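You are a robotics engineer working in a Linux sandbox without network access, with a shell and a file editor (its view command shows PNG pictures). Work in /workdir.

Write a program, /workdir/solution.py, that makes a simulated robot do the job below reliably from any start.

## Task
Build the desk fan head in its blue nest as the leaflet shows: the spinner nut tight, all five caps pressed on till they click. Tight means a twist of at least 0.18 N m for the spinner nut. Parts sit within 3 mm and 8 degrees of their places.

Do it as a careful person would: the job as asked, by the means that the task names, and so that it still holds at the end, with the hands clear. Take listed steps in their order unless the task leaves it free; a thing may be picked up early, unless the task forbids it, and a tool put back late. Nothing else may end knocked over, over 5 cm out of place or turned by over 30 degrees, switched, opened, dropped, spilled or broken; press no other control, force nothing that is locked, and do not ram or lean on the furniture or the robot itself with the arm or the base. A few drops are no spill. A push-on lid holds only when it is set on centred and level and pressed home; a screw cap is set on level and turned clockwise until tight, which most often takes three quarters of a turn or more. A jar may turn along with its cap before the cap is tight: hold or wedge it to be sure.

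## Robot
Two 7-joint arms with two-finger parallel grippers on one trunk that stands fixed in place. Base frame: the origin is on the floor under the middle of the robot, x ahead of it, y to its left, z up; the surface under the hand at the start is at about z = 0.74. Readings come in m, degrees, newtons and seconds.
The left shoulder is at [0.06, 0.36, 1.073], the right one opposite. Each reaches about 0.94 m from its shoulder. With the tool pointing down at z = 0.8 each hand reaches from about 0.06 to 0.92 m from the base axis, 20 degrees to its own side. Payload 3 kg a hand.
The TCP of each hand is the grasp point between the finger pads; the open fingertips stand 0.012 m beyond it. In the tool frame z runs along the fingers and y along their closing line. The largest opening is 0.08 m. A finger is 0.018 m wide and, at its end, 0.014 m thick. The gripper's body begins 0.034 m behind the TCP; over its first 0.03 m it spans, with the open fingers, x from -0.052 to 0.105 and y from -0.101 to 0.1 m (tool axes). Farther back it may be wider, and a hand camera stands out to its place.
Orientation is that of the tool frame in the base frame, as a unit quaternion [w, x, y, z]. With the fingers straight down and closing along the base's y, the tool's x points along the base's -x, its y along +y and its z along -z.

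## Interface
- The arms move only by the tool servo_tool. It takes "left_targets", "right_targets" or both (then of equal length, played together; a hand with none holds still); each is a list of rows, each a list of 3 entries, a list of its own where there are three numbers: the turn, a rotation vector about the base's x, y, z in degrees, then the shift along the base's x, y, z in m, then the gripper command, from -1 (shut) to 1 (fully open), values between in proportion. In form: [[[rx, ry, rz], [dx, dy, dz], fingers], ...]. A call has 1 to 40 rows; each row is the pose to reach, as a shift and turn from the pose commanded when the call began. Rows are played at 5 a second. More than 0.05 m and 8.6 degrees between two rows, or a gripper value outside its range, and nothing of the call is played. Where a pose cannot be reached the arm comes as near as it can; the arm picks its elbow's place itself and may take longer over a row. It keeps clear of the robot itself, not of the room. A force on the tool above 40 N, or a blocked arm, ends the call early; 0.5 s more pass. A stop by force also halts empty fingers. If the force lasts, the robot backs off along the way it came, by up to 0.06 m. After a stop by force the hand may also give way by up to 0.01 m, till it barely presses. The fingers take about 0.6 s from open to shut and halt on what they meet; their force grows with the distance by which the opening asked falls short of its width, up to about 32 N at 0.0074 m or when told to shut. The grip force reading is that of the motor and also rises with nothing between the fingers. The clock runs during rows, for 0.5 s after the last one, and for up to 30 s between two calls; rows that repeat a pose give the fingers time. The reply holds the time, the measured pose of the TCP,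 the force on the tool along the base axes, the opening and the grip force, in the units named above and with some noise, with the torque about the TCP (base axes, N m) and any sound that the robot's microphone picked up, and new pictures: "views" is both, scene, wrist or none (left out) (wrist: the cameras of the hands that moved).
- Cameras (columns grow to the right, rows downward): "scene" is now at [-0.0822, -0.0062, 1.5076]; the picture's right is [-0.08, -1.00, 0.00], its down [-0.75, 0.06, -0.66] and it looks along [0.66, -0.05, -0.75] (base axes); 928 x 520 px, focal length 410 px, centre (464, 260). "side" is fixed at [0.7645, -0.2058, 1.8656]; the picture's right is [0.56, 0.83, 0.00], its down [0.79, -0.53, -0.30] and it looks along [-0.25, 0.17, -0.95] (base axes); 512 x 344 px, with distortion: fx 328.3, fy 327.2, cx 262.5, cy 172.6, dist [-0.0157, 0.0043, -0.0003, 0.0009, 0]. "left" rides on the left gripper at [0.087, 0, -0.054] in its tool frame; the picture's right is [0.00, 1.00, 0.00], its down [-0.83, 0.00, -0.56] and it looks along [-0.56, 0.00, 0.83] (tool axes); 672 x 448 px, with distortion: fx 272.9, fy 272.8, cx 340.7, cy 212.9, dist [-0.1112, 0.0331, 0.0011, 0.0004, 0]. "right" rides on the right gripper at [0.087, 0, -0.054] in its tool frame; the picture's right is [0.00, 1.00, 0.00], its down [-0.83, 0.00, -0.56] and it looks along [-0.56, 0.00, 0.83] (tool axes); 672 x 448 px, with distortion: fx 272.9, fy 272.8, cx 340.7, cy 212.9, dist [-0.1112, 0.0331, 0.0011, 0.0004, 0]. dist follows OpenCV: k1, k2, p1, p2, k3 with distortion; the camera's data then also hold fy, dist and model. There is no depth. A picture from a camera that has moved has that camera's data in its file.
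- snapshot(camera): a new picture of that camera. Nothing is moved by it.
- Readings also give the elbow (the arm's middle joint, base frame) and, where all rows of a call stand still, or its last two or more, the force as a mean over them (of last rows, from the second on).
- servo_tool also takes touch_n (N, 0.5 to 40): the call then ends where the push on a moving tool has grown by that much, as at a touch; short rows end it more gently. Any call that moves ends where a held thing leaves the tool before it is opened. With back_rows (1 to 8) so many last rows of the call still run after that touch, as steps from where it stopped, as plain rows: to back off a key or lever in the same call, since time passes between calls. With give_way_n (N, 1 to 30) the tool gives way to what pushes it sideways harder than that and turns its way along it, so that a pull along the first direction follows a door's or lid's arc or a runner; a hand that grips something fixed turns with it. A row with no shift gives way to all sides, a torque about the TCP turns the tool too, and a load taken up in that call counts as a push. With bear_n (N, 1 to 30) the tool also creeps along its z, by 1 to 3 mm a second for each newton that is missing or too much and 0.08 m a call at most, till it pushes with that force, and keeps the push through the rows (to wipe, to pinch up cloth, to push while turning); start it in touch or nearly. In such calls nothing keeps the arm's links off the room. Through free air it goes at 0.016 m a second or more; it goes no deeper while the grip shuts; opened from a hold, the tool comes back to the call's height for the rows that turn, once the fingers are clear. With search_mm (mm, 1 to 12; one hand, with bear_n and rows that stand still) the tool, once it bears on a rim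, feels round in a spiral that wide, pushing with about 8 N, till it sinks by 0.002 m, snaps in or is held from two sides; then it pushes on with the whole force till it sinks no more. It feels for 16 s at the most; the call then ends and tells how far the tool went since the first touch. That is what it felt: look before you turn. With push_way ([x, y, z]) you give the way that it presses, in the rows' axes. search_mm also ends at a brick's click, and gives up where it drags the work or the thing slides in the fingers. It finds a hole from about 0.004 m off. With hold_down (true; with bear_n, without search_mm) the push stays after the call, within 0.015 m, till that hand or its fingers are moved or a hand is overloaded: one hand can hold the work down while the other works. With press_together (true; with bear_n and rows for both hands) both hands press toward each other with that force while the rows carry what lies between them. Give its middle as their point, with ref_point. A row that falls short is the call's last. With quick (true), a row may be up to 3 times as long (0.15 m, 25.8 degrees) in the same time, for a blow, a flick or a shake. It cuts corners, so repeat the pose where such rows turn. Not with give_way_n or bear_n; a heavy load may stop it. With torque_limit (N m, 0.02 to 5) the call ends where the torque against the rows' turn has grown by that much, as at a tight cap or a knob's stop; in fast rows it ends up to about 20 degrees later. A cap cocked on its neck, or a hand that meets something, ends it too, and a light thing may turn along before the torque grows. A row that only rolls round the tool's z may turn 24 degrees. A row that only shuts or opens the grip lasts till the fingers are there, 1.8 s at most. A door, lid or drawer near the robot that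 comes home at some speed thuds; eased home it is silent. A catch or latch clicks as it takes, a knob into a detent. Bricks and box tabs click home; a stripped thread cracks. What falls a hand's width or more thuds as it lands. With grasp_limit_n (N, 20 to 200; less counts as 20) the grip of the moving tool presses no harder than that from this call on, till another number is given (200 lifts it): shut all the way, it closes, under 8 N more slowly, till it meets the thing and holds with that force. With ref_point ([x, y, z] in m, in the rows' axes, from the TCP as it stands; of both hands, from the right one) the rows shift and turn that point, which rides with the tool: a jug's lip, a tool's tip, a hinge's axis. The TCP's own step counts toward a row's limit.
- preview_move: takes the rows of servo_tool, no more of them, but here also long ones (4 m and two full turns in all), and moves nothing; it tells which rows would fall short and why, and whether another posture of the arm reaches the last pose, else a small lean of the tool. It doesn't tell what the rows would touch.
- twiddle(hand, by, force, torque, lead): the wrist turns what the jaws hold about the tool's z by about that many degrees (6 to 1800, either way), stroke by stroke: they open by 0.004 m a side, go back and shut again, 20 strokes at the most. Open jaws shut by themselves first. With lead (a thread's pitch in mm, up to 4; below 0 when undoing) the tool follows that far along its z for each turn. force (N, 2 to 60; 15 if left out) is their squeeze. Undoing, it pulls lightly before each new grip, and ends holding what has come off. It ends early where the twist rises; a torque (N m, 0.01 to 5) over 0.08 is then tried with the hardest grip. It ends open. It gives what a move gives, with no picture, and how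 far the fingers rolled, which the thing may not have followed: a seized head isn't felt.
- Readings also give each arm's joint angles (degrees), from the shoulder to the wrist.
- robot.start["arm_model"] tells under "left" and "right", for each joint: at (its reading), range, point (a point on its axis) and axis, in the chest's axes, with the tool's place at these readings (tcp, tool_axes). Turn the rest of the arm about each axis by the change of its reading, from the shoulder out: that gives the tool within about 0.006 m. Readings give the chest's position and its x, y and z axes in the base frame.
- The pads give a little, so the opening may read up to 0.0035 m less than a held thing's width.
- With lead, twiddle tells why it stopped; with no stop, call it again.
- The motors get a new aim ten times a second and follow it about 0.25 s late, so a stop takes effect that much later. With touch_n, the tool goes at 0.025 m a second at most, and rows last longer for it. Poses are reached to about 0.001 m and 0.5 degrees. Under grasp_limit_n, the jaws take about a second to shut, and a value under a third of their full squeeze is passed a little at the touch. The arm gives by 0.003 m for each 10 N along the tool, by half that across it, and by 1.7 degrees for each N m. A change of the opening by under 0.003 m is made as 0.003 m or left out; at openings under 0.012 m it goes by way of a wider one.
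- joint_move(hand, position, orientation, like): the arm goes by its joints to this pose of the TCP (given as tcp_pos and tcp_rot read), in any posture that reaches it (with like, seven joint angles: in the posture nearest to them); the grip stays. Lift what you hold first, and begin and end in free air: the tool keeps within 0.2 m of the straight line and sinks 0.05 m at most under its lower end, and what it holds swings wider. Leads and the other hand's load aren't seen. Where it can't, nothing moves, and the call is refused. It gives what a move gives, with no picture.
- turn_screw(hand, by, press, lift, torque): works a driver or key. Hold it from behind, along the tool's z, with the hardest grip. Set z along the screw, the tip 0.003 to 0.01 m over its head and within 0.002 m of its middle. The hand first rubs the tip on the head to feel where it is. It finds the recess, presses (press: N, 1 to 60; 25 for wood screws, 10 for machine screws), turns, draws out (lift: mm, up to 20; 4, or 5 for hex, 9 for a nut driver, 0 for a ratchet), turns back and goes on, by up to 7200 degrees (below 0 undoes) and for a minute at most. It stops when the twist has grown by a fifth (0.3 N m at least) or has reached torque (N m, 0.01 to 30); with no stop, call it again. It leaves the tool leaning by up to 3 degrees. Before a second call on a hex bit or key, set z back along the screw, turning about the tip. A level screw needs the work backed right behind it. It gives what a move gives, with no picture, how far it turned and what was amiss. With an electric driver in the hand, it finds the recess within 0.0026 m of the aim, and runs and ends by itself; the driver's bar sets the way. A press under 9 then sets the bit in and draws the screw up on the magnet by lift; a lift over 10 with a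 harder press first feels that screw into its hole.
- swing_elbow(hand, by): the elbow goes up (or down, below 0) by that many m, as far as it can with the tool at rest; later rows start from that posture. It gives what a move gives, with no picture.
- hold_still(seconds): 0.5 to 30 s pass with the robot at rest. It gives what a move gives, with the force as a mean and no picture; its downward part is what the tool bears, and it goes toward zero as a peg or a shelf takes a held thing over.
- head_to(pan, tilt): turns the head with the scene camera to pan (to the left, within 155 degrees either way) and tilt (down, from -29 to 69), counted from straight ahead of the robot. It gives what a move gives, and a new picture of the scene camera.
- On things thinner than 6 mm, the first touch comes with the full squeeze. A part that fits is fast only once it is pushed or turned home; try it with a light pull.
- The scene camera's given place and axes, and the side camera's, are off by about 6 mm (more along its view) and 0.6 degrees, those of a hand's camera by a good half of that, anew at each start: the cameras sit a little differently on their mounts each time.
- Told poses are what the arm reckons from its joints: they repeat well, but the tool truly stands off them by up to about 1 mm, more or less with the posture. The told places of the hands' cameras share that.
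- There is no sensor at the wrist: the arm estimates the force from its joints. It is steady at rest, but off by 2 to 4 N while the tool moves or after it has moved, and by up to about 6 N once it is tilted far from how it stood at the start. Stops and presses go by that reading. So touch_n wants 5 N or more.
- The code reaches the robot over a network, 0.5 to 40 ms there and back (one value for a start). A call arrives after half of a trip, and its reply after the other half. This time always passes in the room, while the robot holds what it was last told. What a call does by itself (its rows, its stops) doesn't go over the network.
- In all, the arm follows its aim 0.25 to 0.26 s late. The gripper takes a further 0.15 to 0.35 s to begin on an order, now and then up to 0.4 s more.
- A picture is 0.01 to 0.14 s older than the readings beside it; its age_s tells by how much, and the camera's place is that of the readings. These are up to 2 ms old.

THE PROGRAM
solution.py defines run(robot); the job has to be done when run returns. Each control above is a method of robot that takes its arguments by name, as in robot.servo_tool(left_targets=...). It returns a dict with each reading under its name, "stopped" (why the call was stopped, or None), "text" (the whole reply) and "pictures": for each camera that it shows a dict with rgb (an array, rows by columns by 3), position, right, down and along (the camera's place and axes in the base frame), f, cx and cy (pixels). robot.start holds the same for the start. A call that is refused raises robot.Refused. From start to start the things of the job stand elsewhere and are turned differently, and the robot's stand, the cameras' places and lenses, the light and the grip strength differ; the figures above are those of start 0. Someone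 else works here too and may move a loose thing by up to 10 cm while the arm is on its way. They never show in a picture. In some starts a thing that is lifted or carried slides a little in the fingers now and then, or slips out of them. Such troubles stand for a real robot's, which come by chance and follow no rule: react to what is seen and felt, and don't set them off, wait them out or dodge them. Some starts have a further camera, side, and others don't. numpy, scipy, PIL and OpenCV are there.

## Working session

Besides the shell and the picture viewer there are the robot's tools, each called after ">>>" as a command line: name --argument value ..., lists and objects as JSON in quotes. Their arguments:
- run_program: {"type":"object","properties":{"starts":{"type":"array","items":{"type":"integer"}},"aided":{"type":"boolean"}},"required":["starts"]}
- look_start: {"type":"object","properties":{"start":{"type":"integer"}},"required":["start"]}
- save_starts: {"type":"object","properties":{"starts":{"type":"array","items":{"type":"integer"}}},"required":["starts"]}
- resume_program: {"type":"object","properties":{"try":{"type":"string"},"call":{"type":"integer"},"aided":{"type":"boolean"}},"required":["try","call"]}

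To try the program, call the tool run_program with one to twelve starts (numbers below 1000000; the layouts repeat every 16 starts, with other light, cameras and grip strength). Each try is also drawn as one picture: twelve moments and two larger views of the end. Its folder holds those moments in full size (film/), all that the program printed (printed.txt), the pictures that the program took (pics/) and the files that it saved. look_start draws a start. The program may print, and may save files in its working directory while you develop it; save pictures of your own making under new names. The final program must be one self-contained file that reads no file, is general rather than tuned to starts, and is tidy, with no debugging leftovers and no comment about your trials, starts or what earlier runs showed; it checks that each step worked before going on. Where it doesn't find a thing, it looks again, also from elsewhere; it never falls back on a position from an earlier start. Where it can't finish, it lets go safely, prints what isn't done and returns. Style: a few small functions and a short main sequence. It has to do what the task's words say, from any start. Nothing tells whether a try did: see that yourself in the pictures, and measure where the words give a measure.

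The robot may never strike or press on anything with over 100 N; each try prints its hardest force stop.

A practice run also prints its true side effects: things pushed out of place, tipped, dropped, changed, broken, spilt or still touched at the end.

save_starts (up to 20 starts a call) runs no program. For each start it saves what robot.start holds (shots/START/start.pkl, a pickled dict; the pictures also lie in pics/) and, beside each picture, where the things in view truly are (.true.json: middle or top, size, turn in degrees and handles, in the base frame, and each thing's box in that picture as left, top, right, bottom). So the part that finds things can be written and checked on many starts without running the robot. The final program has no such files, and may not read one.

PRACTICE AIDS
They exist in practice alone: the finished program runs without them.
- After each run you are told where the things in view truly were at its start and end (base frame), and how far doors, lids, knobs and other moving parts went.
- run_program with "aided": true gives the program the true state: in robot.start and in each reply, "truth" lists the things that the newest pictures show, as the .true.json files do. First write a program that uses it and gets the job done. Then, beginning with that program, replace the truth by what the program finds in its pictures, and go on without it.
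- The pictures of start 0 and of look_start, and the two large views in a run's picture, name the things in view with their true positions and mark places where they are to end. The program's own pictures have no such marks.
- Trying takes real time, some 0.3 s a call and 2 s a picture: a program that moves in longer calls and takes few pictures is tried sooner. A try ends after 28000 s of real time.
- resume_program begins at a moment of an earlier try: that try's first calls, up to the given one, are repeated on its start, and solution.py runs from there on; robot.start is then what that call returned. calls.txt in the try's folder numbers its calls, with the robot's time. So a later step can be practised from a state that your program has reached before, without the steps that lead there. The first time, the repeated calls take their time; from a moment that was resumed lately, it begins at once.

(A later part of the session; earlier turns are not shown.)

View /workdir/tmp/scenes0.png

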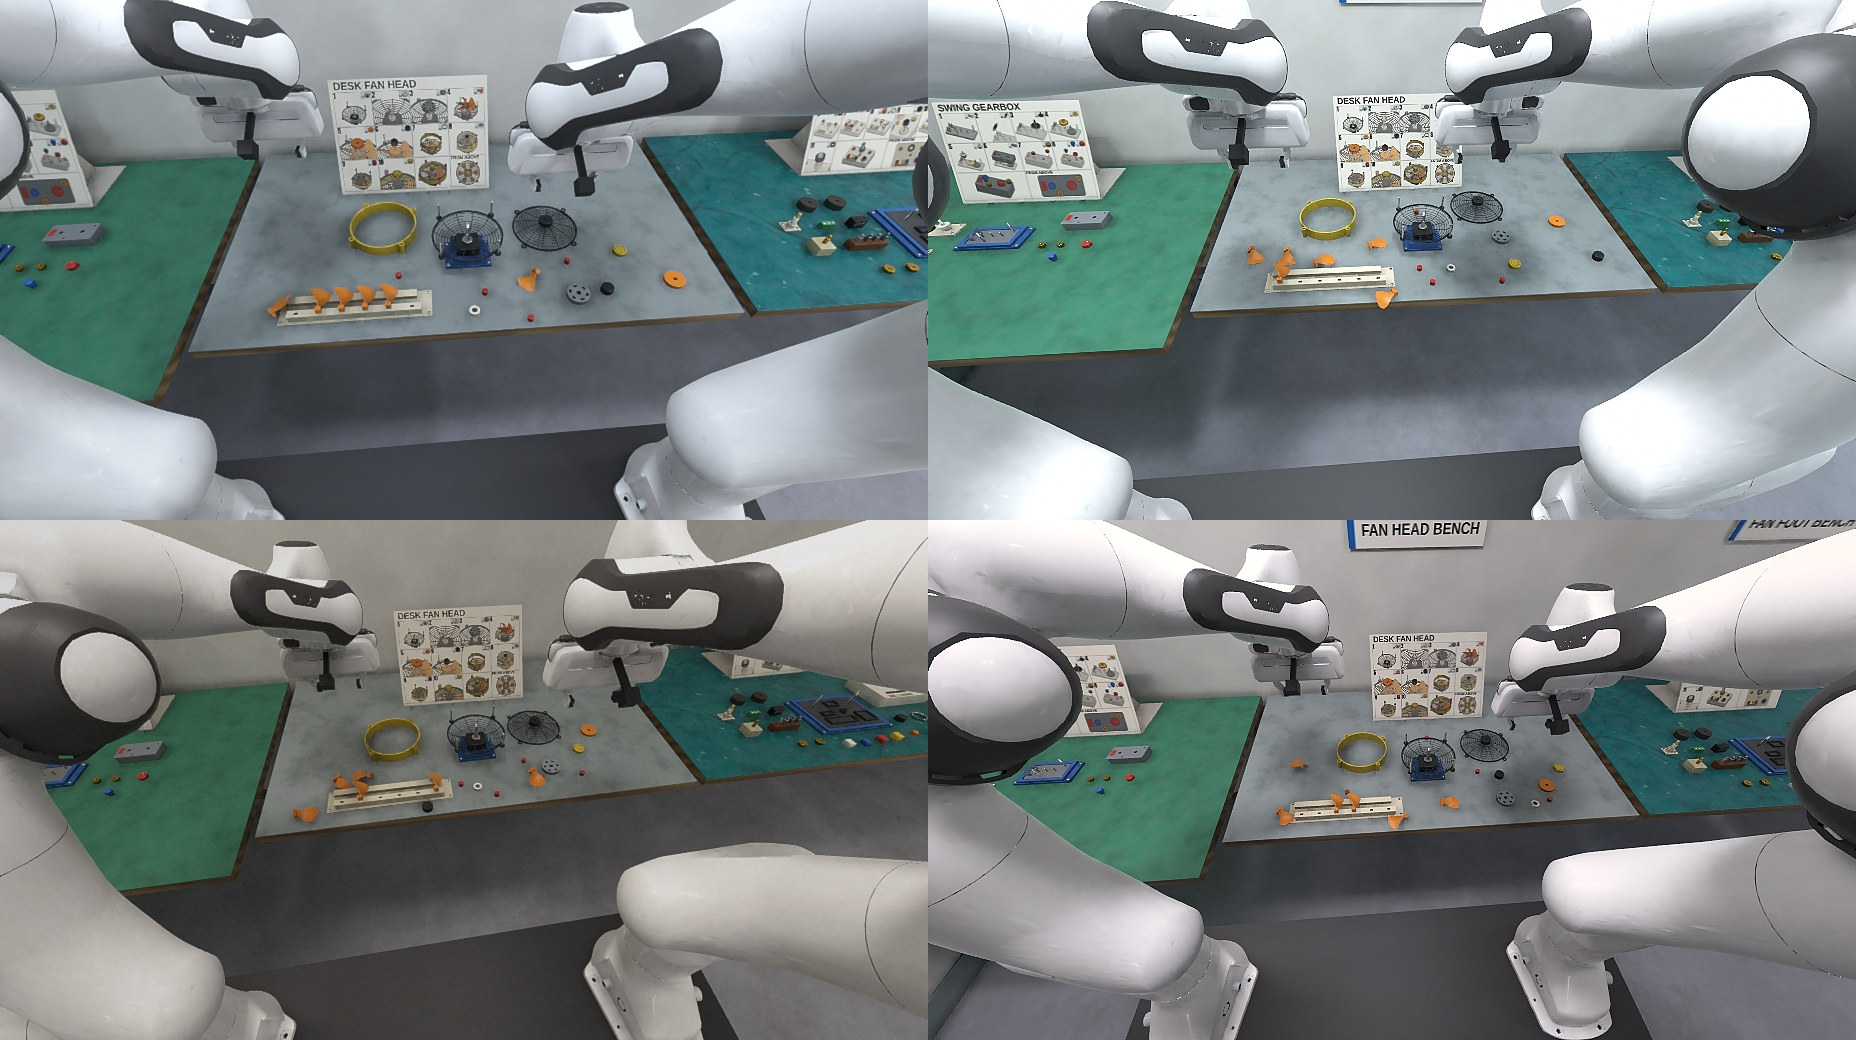

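```bash
cd /workdir; cat > tools/base0.py <<'E'
import numpy as np, cv2, pickle, json
from scipy.spatial.transform import Rotation as Rot
DOWN=np.array([[-1.,0,0],[0,1,0],[0,0,-1]])
def rz(a): return Rot.from_euler('z',a,degrees=True).as_matrix()
def ry(a): return Rot.from_euler('y',a,degrees=True).as_matrix()
def rx(a): return Rot.from_euler('x',a,degrees=True).as_matrix()
def q2m(q): return Rot.from_quat([q[1],q[2],q[3],q[0]]).as_matrix()
def m2q(m):
    q=Rot.from_matrix(m).as_quat(); return [q[3],q[0],q[1],q[2]]
def ray(p,uv):
    K=np.array([[p['f'],0,p['cx']],[0,p.get('fy',p['f']),p['cy']],[0,0,1]])
    n=cv2.undistortPoints(np.array(uv,float).reshape(-1,1,2),K,np.array(p.get('dist',np.zeros(5)),float)).reshape(-1,2)
    return n[:,:1]*np.array(p['right'])+n[:,1:]*np.array(p['down'])+np.array(p['along'])
def onz(p,uv,z):
    d=ray(p,uv); o=np.array(p['position']); return o+d*((z-o[2])/d[:,2:])
CAM=np.array([0.087,0,-0.054]); CAMR=np.array([[0,1,0],[-0.8268,0,-0.5625],[-0.5625,0,0.8268]]).T
class Dev:
    def __init__(s,robot):
        s.r=robot; s.last=robot.start; s.g={'left':1.,'right':1.}; s.log=[]
    def pose(s,h): return np.array(s.last[h+'_tcp_pos']),q2m(s.last[h+'_tcp_rot'])
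    def move(s,h,p=None,R=None,g=None,step=0.04,astep=8,hold=0,**kw):
        p0,R0=s.pose(h); p=p0 if p is None else np.array(p,float); R=R0 if R is None else R
        if g is not None: s.g[h]=g
        rv=Rot.from_matrix(R@R0.T).as_rotvec(degrees=True); d=p-p0
        n=int(max(1,np.ceil(np.linalg.norm(d)/step),np.ceil(np.linalg.norm(rv)/astep)))
        rows=[[(rv*k/n).tolist(),(d*k/n).tolist(),s.g[h]] for k in list(range(1,n+1))+[n]*hold]
        s.last=s.r.servo_tool(**{h+'_targets':rows},**kw)
        p1,R1=s.pose(h)
        print(h,'to',p.round(4),'err',((p1-p)*1000).round(1),round(Rot.from_matrix(R1@R.T).magnitude()*57.3,1),'stop',s.last['stopped'],'F',s.last[h+'_force'],'w',s.last[h+'_gripper_width'],'j',s.last[h+'_joint angles'],'t',s.last['time_s'])
        return s.last
    def snap(s,c,tag=''):
        s.last=s.r.snapshot(camera=c); s.log.append((tag,s.last)); return s.last['pictures'][c]
    def look(s,h,target,dist,R,tag=''):
        a=R@CAMR[:,2]; c=np.array(target)-a*dist
        s.move(h,c-R@CAM,R); return s.snap(h,tag)
    def save(s): pickle.dump(s.log,open('log.pkl','wb'))
E
python3 - <<'E'
import sys; sys.path.insert(0,'/workdir/tools')
from base0 import *
d=pickle.load(open('/workdir/shots/0/start.pkl','rb'))
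p=d['pictures']['scene']
print(onz(p,[(342,194),(489,187),(467,240)],0.74))
print(onz(p,[(467,225)],0.82))
for z in (0.9,0.95,1.0): print(z,onz(p,[(327,80),(487,75)],z))
p=d['pictures']['left']
print(onz(p,[(108,248),(325,251)],0.74))
p=d['pictures']['right']
print(onz(p,[(376,300),(575,297)],0.74))
E
```

```text
[[ 0.87441039  0.2757438   0.74      ]
 [ 0.87351954 -0.15404708  0.74      ]
 [ 0.6608744  -0.07130946  0.74      ]]
[[ 0.63373839 -0.06864755  0.82      ]]
0.9 [[ 1.25572153  0.33308327  0.9       ]
 [ 1.25150896 -0.18461347  0.9       ]]
0.95 [[ 1.14562265  0.30516332  0.95      ]
 [ 1.14175674 -0.16993165  0.95      ]]
1.0 [[ 1.03552378  0.27724336  1.        ]
 [ 1.03200452 -0.15524983  1.        ]]
[[ 0.86141391 -0.15882472  0.74      ]
 [ 0.86287467  0.26533101  0.74      ]]
[[ 0.86306209 -0.15979981  0.74      ]
 [ 0.87103648  0.27837946  0.74      ]]
```

```bash
cd /workdir; cat tools/base0.py > solution.py; cat >> solution.py <<'E'
def run(robot):
    d=Dev(robot)
    R=ry(-23)@DOWN
    b=np.array([0.865,0,0.74]); up=np.array([0.165,0,0.26])
    d.move('right',[0.45,-0.4,1.0],DOWN)
    for v in (0.72,0.42,0.13):
        for y in (0.16,-0.05):
            d.look('left',b+up*v+[0,y,0],0.145,R,'leaf')
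    d.move('left',[0.6,0.1,0.95],DOWN)
    V=ry(34)@DOWN
    for t,dist,RR in [([0.47,0.19,0.77],0.14,V),([0.47,0.19,0.77],0.14,DOWN),([0.47,0.19,0.77],0.14,rz(-90)@DOWN),([0.47,0.03,0.75],0.14,V),([0.483,0.357,0.75],0.14,V),([0.70,0.139,0.755],0.18,V)]:
        d.look('left',t,dist,RR,'part')
    d.move('left',[0.5,0.4,1.0],DOWN)
    d.move('right',[0.6,-0.1,1.0],DOWN)
    for t,dist,RR in [([0.66,-0.07,0.82],0.17,V),([0.66,-0.07,0.82],0.17,DOWN),([0.66,-0.07,0.82],0.17,ry(-25)@DOWN),([0.685,-0.282,0.76],0.17,V),([0.685,-0.282,0.76],0.17,DOWN),([0.512,-0.211,0.748],0.135,V),([0.46,-0.345,0.748],0.135,V),([0.46,-0.345,0.748],0.135,DOWN),([0.53,-0.5,0.748],0.15,V),([0.45,-0.09,0.748],0.135,V)]:
        d.look('right',t,dist,RR,'part')
    d.save()
E
```

```text
(no output)
```

>>> run_program --starts '[0]' --aided true

```text
start 0: the program crashed; ended at 4 s after 3 calls; force stops 0; side effects: none; picture: runs/003_start0/film.png
truly, at the start (base frame, m): spacer ring middle [0.434, -0.072, 0.744], turned -28.0 degrees; impeller hub middle [0.46, -0.312, 0.746], turned 11.0 degrees; fan blade middle [0.483, 0.357, 0.752], turned -51.0 degrees; fan blade middle [0.471, 0.265, 0.769], turned 0.0 degrees; fan blade middle [0.471, 0.215, 0.769], turned 0.0 degrees; fan blade middle [0.471, 0.165, 0.769], turned 0.0 degrees; fan blade middle [0.471, 0.115, 0.769], turned 0.0 degrees; fan blade middle [0.512, -0.211, 0.748], turned 132.0 degrees; clamp disc middle [0.484, -0.549, 0.744], turned -75.0 degrees; rim ring middle [0.705, 0.139, 0.755], turned -102.0 degrees; wire front guard middle [0.685, -0.282, 0.759], turned 89.0 degrees; spinner nut middle [0.468, -0.382, 0.748], turned -65.0 degrees; stud cap middle [0.548, 0.099, 0.747], turned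 -74.0 degrees; stud cap middle [0.404, -0.192, 0.747], turned 44.0 degrees; stud cap middle [0.484, -0.1, 0.747], turned 122.0 degrees; stud cap middle [0.56, -0.311, 0.747], turned 62.0 degrees
truly, at the end (base frame, m): spacer ring middle [0.434, -0.072, 0.744], turned -28.0 degrees; impeller hub middle [0.46, -0.312, 0.746], turned 11.0 degrees; fan blade middle [0.483, 0.357, 0.752], turned -51.0 degrees; fan blade middle [0.471, 0.265, 0.769], turned 0.0 degrees; fan blade middle [0.471, 0.215, 0.769], turned 0.0 degrees; fan blade middle [0.471, 0.165, 0.769], turned 0.0 degrees; fan blade middle [0.471, 0.115, 0.769], turned 0.0 degrees; fan blade middle [0.512, -0.211, 0.748], turned 132.0 degrees; clamp disc middle [0.484, -0.549, 0.744], turned -75.0 degrees; rim ring middle [0.705, 0.139, 0.755], turned -102.0 degrees; wire front guard middle [0.685, -0.282, 0.759], turned 89.0 degrees; spinner nut middle [0.468, -0.382, 0.748], turned -65.0 degrees; stud cap middle [0.548, 0.099, 0.747], turned -74.0 degrees; stud cap middle [0.404, -0.192, 0.747], turned 44.0 degrees; stud cap middle [0.484, -0.1, 0.747], turned 122.0 degrees; stud cap middle [0.56, -0.311, 0.747], turned 62.0 degrees
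right to [ 0.45 -0.4   1.  ] err [-0.1  0.1  0. ] 0.2 stop None F [-0.4, -0.9, 0.7] w 0.08 j [0.0, -21.7, -6.1, 152.7, -2.7, 48.9, -3.9] t 1.6
left to [0.9631 0.16   0.99  ] err [-58.9  22.6  10.3] 3.8 stop None F [0.6, 1.7, 1.9] w 0.08 j [12.4, 70.0, 1.3, 22.8, -5.6, 68.5, 14.0] t 4.2
Traceback (most recent call last):
  File "solution.py", line 44, in run
    d.look('left',b+up*v+[0,y,0],0.145,R,'leaf')
    ~~~~~~^^^^^^^^^^^^^^^^^^^^^^^^^^^^^^^^^^^^^^
  File "solution.py", line 35, in look
    s.move(h,c-R@CAM,R); return s.snap(h,tag)
    ~~~~~~^^^^^^^^^^^^^
  File "solution.py", line 22, in move
    p0,R0=s.pose(h); p=p0 if p is None else np.array(p,float); R=R0 if R is None else R
          ~~~~~~^^^
  File "solution.py", line 20, in pose
    def pose(s,h): return np.array(s.last[h+'_tcp_pos']),q2m(s.last[h+'_tcp_rot'])
                                   ~~~~~~^^^^^^^^^^^^^^
KeyError: 'left_tcp_pos'
```

>>> run_program --starts '[0]' --aided true

```text
start 0: the program ran to its end; ended at 55 s after 48 calls; force stops 3, the hardest at 213 N; side effects: fh back is still touched; picture: runs/004_start0/film.png
truly, at the start (base frame, m): spacer ring middle [0.434, -0.072, 0.744], turned -28.0 degrees; impeller hub middle [0.46, -0.312, 0.746], turned 11.0 degrees; fan blade middle [0.483, 0.357, 0.752], turned -51.0 degrees; fan blade middle [0.471, 0.265, 0.769], turned 0.0 degrees; fan blade middle [0.471, 0.215, 0.769], turned 0.0 degrees; fan blade middle [0.471, 0.165, 0.769], turned 0.0 degrees; fan blade middle [0.471, 0.115, 0.769], turned 0.0 degrees; fan blade middle [0.512, -0.211, 0.748], turned 132.0 degrees; clamp disc middle [0.484, -0.549, 0.744], turned -75.0 degrees; rim ring middle [0.705, 0.139, 0.755], turned -102.0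 degrees; wire front guard middle [0.685, -0.282, 0.759], turned 89.0 degrees; spinner nut middle [0.468, -0.382, 0.748], turned -65.0 degrees; stud cap middle [0.548, 0.099, 0.747], turned -74.0 degrees; stud cap middle [0.404, -0.192, 0.747], turned 44.0 degrees; stud cap middle [0.484, -0.1, 0.747], turned 122.0 degrees; stud cap middle [0.56, -0.311, 0.747], turned 62.0 degrees
truly, at the end (base frame, m): spacer ring middle [0.434, -0.072, 0.744], turned -28.0 degrees; impeller hub middle [0.46, -0.312, 0.746], turned 11.0 degrees; fan blade middle [0.483, 0.357, 0.752], turned -51.0 degrees; fan blade middle [0.471, 0.265, 0.769], turned 0.0 degrees; fan blade middle [0.471, 0.215, 0.769], turned 0.0 degrees; fan blade middle [0.471, 0.165, 0.769], turned 0.0 degrees; fan blade middle [0.471, 0.115, 0.769], turned 0.0 degrees; fan blade middle [0.512, -0.211, 0.748], turned 132.0 degrees; clamp disc middle [0.484, -0.549, 0.744], turned -75.0 degrees; rim ring middle [0.705, 0.139, 0.755], turned -102.0 degrees; wire front guard middle [0.685, -0.282, 0.759], turned 89.0 degrees; spinner nut middle [0.468, -0.382, 0.748], turned -65.0 degrees; stud cap middle [0.548, 0.099, 0.747], turned -74.0 degrees; stud cap middle [0.404, -0.192, 0.747], turned 44.0 degrees; stud cap middle [0.484, -0.1, 0.747], turned 122.0 degrees; stud cap middle [0.56, -0.311, 0.747], turned 62.0 degrees
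stop); the commanded pose is now the measured one F [-3.1, -1.1, 2.9] w 0.08 j [31.1, 36.0, -0.1, 106.8, 14.3, 64.5, 9.6] t 27.1
left to [0.5244 0.357  0.7966] err [ 0.   1.  -0.5] 1.0 stop None F [-0.9, -2.0, 2.0] w 0.08 j [12.8, 32.6, -12.8, 116.0, 7.0, 67.3, -4.8] t 29.2
left to [0.7108 0.139  0.8503] err [ 0.2 -0.3 -0.6] 0.2 stop None F [-1.1, -0.5, 1.1] w 0.08 j [23.1, 48.6, -7.6, 76.1, 10.5, 70.5, 12.6] t 31.4
left to [0.5 0.4 1. ] err [-0.3  0.   0.5] 0.4 stop None F [0.2, -0.4, 0.8] w 0.08 j [13.9, -13.7, -19.1, 144.3, -5.7, 48.4, -1.1] t 33.9
right to [ 0.6 -0.1  1. ] err [-0.5  0.4  0.6] 0.2 stop None F [-0.9, 0.1, 1.8] w 0.08 j [15.1, 13.1, 11.3, 112.5, -3.2, 54.8, 28.0] t 36.2
right to [ 0.7013 -0.07    0.8966] err [-8.1 -3.   6.3] 2.6 stop None F [0.9, 0.3, 1.2] w 0.08 j [18.1, 72.9, 10.2, 24.6, 2.7, 111.8, 23.9] t 38.3
right to [ 0.6514 -0.07    0.9066] err [-0.3  0.4 -0.1] 0.4 stop None F [1.5, -0.4, 2.1] w 0.08 j [16.4, 30.2, 10.9, 101.8, -7.4, 48.6, 31.1] t 40.2
right to [ 0.6156 -0.07    0.8948] err [ 0.1 -1.2  0.2] 0.2 stop None F [-0.1, -0.8, 0.8] w 0.08 j [32.6, 22.1, -6.8, 123.9, -36.3, 14.3, 60.5] t 41.5
right to [ 0.7263 -0.282   0.8366] err [ 0.2  1.  -0.5] 0.3 stop None F [0.7, 0.0, 1.3] w 0.08 j [2.3, 68.5, 8.0, 42.1, -3.5, 103.4, 7.7] t 44.6
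right to [ 0.6764 -0.282   0.8466] err [ 0.  -0.1 -0.4] 0.2 stop None F [1.0, -0.6, 1.3] w 0.08 j [-0.6, 30.6, 8.0, 111.4, -6.3, 38.3, 11.3] t 46.2
right to [ 0.5534 -0.211   0.7896] err [ 2.6 -4.7  3.5] 1.1 stop None F [5.6, -13.1, 7.1] w 0.0779 j [2.1, 38.4, 12.2, 105.9, 1.1, 68.9, 13.9] t 47.8
right to [ 0.5014 -0.345   0.7896] err [ 41.1 112.6   2.2] 1.4 stop stopped in row 3 (right hand): the force on the tool passed its limit at 40 N (the readings are from after the stop); the commanded pose is now the measured one F [0.3, -0.1, 4.6] w 0.08 j [0.7, 36.5, 12.0, 109.8, 1.2, 67.5, 11.6] t 48.8
right to [ 0.4711 -0.345   0.8056] err [ 0.6 -0.2 -0.5] 0.5 stop None F [0.7, 0.0, -0.3] w 0.08 j [-4.6, 12.5, 5.4, 153.2, -6.8, 14.3, 7.4] t 50.3
right to [ 0.5713 -0.5     0.8046] err [-0.1 -0.4 -0.1] 0.2 stop None F [0.4, 1.0, 1.4] w 0.08 j [-12.7, 38.5, -0.1, 102.1, -7.6, 72.8, -8.4] t 52.6
right to [ 0.4914 -0.09    0.7896] err [  28.2 -145.4    6.2] 0.4 stop stopped in row 9 (right hand): the force on the tool passed its limit at 213 N (the readings are from after the stop); the commanded pose is now the measured one F [1.7, -5.1, 1.6] w 0.08 j [2.3, 33.1, 10.6, 114.9, 1.9, 66.0, 11.7] t 54.9
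```

```bash
cd /workdir; ls runs/004_start0 runs/004_start0/pics; head -30 runs/004_start0/printed.txt; python3 - <<'E'
import pickle,numpy as np,cv2
L=pickle.load(open('/workdir/runs/004_start0/log.pkl','rb'))
ims=[list(r['pictures'].values())[0]['rgb'] for t,r in L]
l=[i[::-1,::-1] for i in ims[:6]]
cv2.imwrite('/workdir/tmp/leaf.png',np.vstack([np.hstack(l[2*k:2*k+2]) for k in range(3)])[...,::-1])
print(L[0][1]['truth'] if 'truth' in L[0][1] else None)
E
```

```text
runs/004_start0:
calls.txt
film
film.png
log.pkl
pics
printed.txt
solution.py

runs/004_start0/pics:
000_left.json
000_left.png
000_right.json
000_right.png
000_scene.json
000_scene.png
000_side.json
000_side.png
003_left.json
003_left.png
006_left.json
006_left.png
008_left.json
008_left.png
010_left.json
010_left.png
013_left.json
013_left.png
015_left.json
015_left.png
019_left.json
019_left.png
021_left.json
021_left.png
024_left.json
024_left.png
026_left.json
026_left.png
029_left.json
029_left.png
031_left.json
031_left.png
036_right.json
036_right.png
038_right.json
038_right.png
041_right.json
041_right.png
043_right.json
043_right.png
045_right.json
045_right.png
048_right.json
048_right.png
050_right.json
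050_right.png
052_right.json
052_right.png
054_right.json
054_right.png
057_right.json
057_right.png
right to [ 0.45 -0.4   1.  ] err [-0.1  0.1  0. ] 0.2 stop None F [-0.4, -0.9, 0.7] w 0.08 j [0.0, -21.7, -6.1, 152.7, -2.7, 48.9, -3.9] t 1.6
left to [0.9261 0.181  0.9618] err [-0.5  0.2  1.9] 0.3 stop None F [1.1, 1.9, 1.6] w 0.08 j [7.9, 58.0, 6.2, 57.1, -4.3, 30.5, -2.4] t 3.9
left to [ 0.9261 -0.019   0.9618] err [-1.2 95.5 -1.1] 0.2 stop None F [1.2, 2.9, 1.4] w 0.08 j [17.8, 73.7, 1.9, 28.9, -5.3, 42.5, 5.5] t 5.5
left to [0.8815 0.181  0.8916] err [ 0.8  0.2 -0. ] 0.5 stop None F [-0.8, 1.5, 1.7] w 0.08 j [8.9, 53.7, 4.4, 76.4, -2.0, 14.9, -2.8] t 7.8
left to [ 0.8815 -0.019   0.8916] err [-0.2  1.3  0.9] 0.4 stop None F [1.7, -2.0, 1.3] w 0.08 j [27.1, 75.6, -5.0, 35.1, -4.4, 35.3, 15.0] t 10.4
left to [0.8573 0.17   0.842 ] err [-0.1 -1.  -0.4] 0.5 stop None F [0.4, -0.6, 1.5] w 0.08 j [18.4, 57.0, -6.2, 72.2, -1.1, 28.8, 17.0] t 12.0
left to [ 0.8573 -0.03    0.842 ] err [-0.8 35.6 -0.1] 0.2 stop None F [1.0, 0.1, 1.1] w 0.08 j [28.2, 82.1, -9.8, 25.2, -1.6, 52.3, 29.4] t 14.8
left to [0.6  0.1  0.95] err [ 0.  -0.7  0.1] 0.5 stop None F [-1.3, 0.7, 0.7] w 0.08 j [32.2, 16.9, -6.7, 115.0, 2.5, 48.2, 23.6] t 18.1
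left to [0.5114 0.19   0.8166] err [0.3 0.2 0. ] 0.1 stop None F [-1.1, -0.5, 1.6] w 0.08 j [21.9, 30.5, -4.9, 114.5, 12.9, 68.6, 8.8] t 19.7
left to [0.4782 0.19   0.8318] err [-0.6  0.2 -0.4] 0.4 stop None F [0.6, 0.0, 0.4] w 0.08 j [30.6, 11.9, -7.7, 146.8, 4.0, 21.2, 19.5] t 21.3
left to [0.47   0.1818 0.8318] err [ 0.5 -0.1  0.1] 0.5 stop None F [-0.6, -0.5, 0.5] w 0.08 j [15.8, 11.4, 7.0, 147.4, -4.5, 21.2, -63.5] t 24.2
left to [0.5114 0.03   0.7966] err [-9.3 21.6  6.5] 12.5 stop stopped in row 12 (left hand): the force on the tool passed its limit at 54 N (the readings are from after the stop); the commanded pose is now the measured one F [-3.1, -1.1, 2.9] w 0.08 j [31.1, 36.0, -0.1, 106.8, 14.3, 64.5, 9.6] t 27.1
left to [0.5244 0.357  0.7966] err [ 0.   1.  -0.5] 1.0 stop None F [-0.9, -2.0, 2.0] w 0.08 j [12.8, 32.6, -12.8, 116.0, 7.0, 67.3, -4.8] t 29.2
left to [0.7108 0.139  0.8503] err [ 0.2 -0.3 -0.6] 0.2 stop None F [-1.1, -0.5, 1.1] w 0.08 j [23.1, 48.6, -7.6, 76.1, 10.5, 70.5, 12.6] t 31.4
left to [0.5 0.4 1. ] err [-0.3  0.   0.5] 0.4 stop None F [0.2, -0.4, 0.8] w 0.08 j [13.9, -13.7, -19.1, 144.3, -5.7, 48.4, -1.1] t 33.9
right to [ 0.6 -0.1  1. ] err [-0.5  0.4  0.6] 0.2 stop None F [-0.9, 0.1, 1.8] w 0.08 j [15.1, 13.1, 11.3, 112.5, -3.2, 54.8, 28.0] t 36.2
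right to [ 0.7013 -0.07    0.8966] err [-8.1 -3.   6.3] 2.6 stop None F [0.9, 0.3, 1.2] w 0.08 j [18.1, 72.9, 10.2, 24.6, 2.7, 111.8, 23.9] t 38.3
right to [ 0.6514 -0.07    0.9066] err [-0.3  0.4 -0.1] 0.4 stop None F [1.5, -0.4, 2.1] w 0.08 j [16.4, 30.2, 10.9, 101.8, -7.4, 48.6, 31.1] t 40.2
right to [ 0.6156 -0.07    0.8948] err [ 0.1 -1.2  0.2] 0.2 stop None F [-0.1, -0.8, 0.8] w 0.08 j [32.6, 22.1, -6.8, 123.9, -36.3, 14.3, 60.5] t 41.5
right to [ 0.7263 -0.282   0.8366] err [ 0.2  1.  -0.5] 0.3 stop None F [0.7, 0.0, 1.3] w 0.08 j [2.3, 68.5, 8.0, 42.1, -3.5, 103.4, 7.7] t 44.6
right to [ 0.6764 -0.282   0.8466] err [ 0.  -0.1 -0.4] 0.2 stop None F [1.0, -0.6, 1.3] w 0.08 j [-0.6, 30.6, 8.0, 111.4, -6.3, 38.3, 11.3] t 46.2
right to [ 0.5534 -0.211   0.7896] err [ 2.6 -4.7  3.5] 1.1 stop None F [5.6, -13.1, 7.1] w 0.0779 j [2.1, 38.4, 12.2, 105.9, 1.1, 68.9, 13.9] t 47.8
right to [ 0.5014 -0.345   0.7896] err [ 41.1 112.6   2.2] 1.4 stop stopped in row 3 (right hand): the force on the tool passed its limit at 40 N (the readings are from after the stop); the commanded pose is now the measured one F [0.3, -0.1, 4.6] w 0.08 j [0.7, 36.5, 12.0, 109.8, 1.2, 67.5, 11.6] t 48.8
right to [ 0.4711 -0.345   0.8056] err [ 0.6 -0.2 -0.5] 0.5 stop None F [0.7, 0.0, -0.3] w 0.08 j [-4.6, 12.5, 5.4, 153.2, -6.8, 14.3, 7.4] t 50.3
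right to [ 0.5713 -0.5     0.8046] err [-0.1 -0.4 -0.1] 0.2 stop None F [0.4, 1.0, 1.4] w 0.08 j [-12.7, 38.5, -0.1, 102.1, -7.6, 72.8, -8.4] t 52.6
right to [ 0.4914 -0.09    0.7896] err [  28.2 -145.4    6.2] 0.4 stop stopped in row 9 (right hand): the force on the tool passed its limit at 213 N (the readings are from after the stop); the commanded pose is now the measured one F [1.7, -5.1, 1.6] w 0.08 j [2.3, 33.1, 10.6, 114.9, 1.9, 66.0, 11.7] t 54.9
[{'name': 'spacer ring', 'centre': [0.434, -0.072, 0.744], 'size': [0.024, 0.024, 0.009], 'yaw': -28.0, 'tilt': 0, 'foot_top_z': [0.74, 0.749]}, {'name': 'impeller hub', 'centre': [0.46, -0.312, 0.746], 'size': [0.053, 0.053, 0.012], 'yaw': 11.0, 'tilt': 0, 'foot_top_z': [0.74, 0.752]}, {'name': 'fan blade', 'centre': [0.483, 0.357, 0.752], 'size': [0.058, 0.038, 0.037], 'yaw': -51.0, 'tilt': 78, 'foot_top_z': [0.725, 0.778]}, {'name': 'fan blade', 'centre': [0.471, 0.265, 0.769], 'size': [0.058, 0.038, 0.037], 'yaw': 0.0, 'tilt': 3, 'foot_top_z': [0.749, 0.789]}, {'name': 'fan blade', 'centre': [0.471, 0.215, 0.769], 'size': [0.058, 0.038, 0.037], 'yaw': 0.0, 'tilt': 3, 'foot_top_z': [0.749, 0.789]}, {'name': 'fan blade', 'centre': [0.471, 0.165, 0.769], 'size': [0.058, 0.038, 0.037], 'yaw': 0.0, 'tilt': 3, 'foot_top_z': [0.749, 0.789]}, {'name': 'fan blade', 'centre': [0.471, 0.115, 0.769], 'size': [0.058, 0.038, 0.037], 'yaw': 0.0, 'tilt': 3, 'foot_top_z': [0.749, 0.789]}, {'name': 'fan blade', 'centre': [0.512, -0.211, 0.748], 'size': [0.058, 0.038, 0.037], 'yaw': 132.0, 'tilt': 47, 'foot_top_z': [0.715, 0.782]}, {'name': 'clamp disc', 'centre': [0.484, -0.549, 0.744], 'size': [0.049, 0.049, 0.009], 'yaw': -75.0, 'tilt': 0, 'foot_top_z': [0.74, 0.749]}, {'name': 'rim ring', 'centre': [0.705, 0.139, 0.755], 'size': [0.17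, 0.17, 0.03], 'yaw': -102.0, 'tilt': 0, 'foot_top_z': [0.74, 0.77]}, {'name': 'wire front guard', 'centre': [0.685, -0.282, 0.759], 'size': [0.17, 0.17, 0.038], 'yaw': 89.0, 'tilt': 0, 'foot_top_z': [0.74, 0.778]}, {'name': 'spinner nut', 'centre': [0.468, -0.382, 0.748], 'size': [0.029, 0.029, 0.017], 'yaw': -65.0, 'tilt': 0, 'foot_top_z': [0.74, 0.757]}, {'name': 'stud cap', 'centre': [0.548, 0.099, 0.747], 'size': [0.014, 0.014, 0.014], 'yaw': -74.0, 'tilt': 0, 'foot_top_z': [0.74, 0.754]}, {'name': 'stud cap', 'centre': [0.404, -0.192, 0.747], 'size': [0.014, 0.014, 0.014], 'yaw': 44.0, 'tilt': 0, 'foot_top_z': [0.74, 0.754]}, {'name': 'stud cap', 'centre': [0.484, -0.1, 0.747], 'size': [0.014, 0.014, 0.014], 'yaw': 122.0, 'tilt': 0, 'foot_top_z': [0.74, 0.754]}, {'name': 'stud cap', 'centre': [0.56, -0.311, 0.747], 'size': [0.014, 0.014, 0.014], 'yaw': 62.0, 'tilt': 0, 'foot_top_z': [0.74, 0.754]}]
```

View /workdir/tmp/leaf.png

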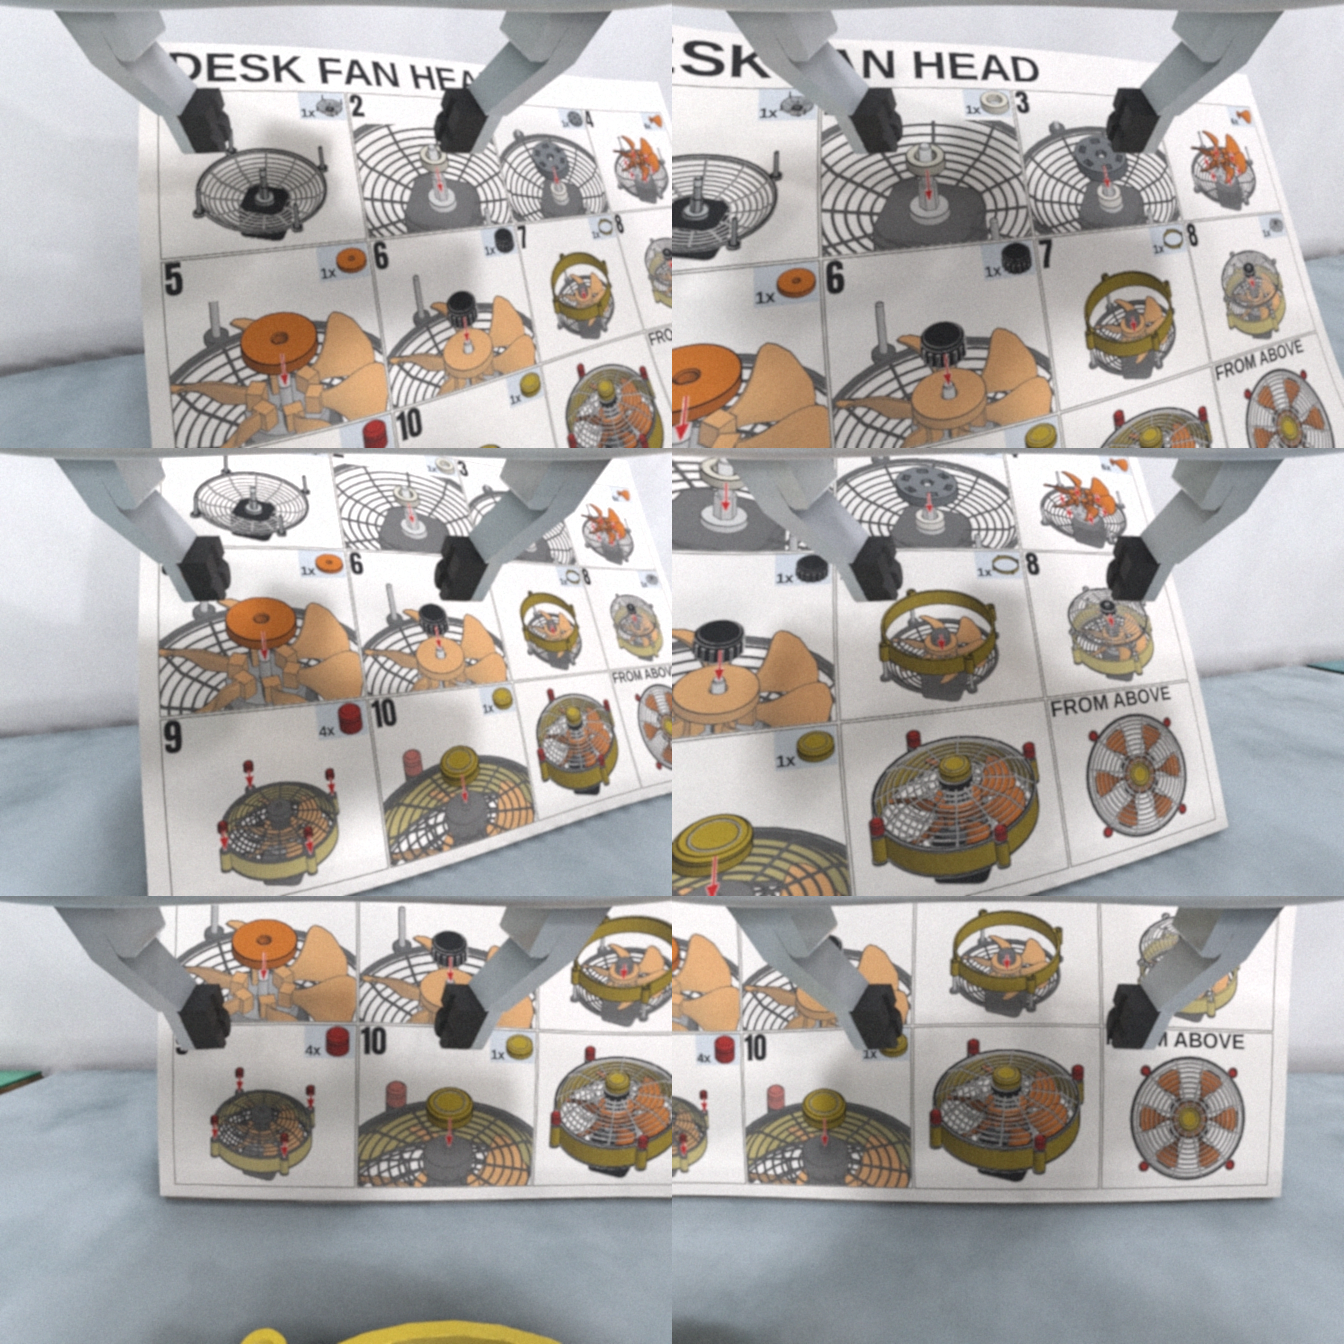

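```bash
cd /workdir; python3 - <<'E'
import pickle,numpy as np,cv2
L=pickle.load(open('/workdir/runs/004_start0/log.pkl','rb'))
ims=[list(r['pictures'].values())[0]['rgb'] for t,r in L]
def mont(idx,name):
    l=[ims[i] for i in idx]
    cv2.imwrite('/workdir/tmp/'+name,np.vstack([np.hstack(l[2*k:2*k+2]) for k in range(len(l)//2)])[...,::-1])
mont(range(6,12),'a.png'); mont(range(12,18),'b.png'); mont([19,20],'c.png')
E
```

```text
(no output)
```

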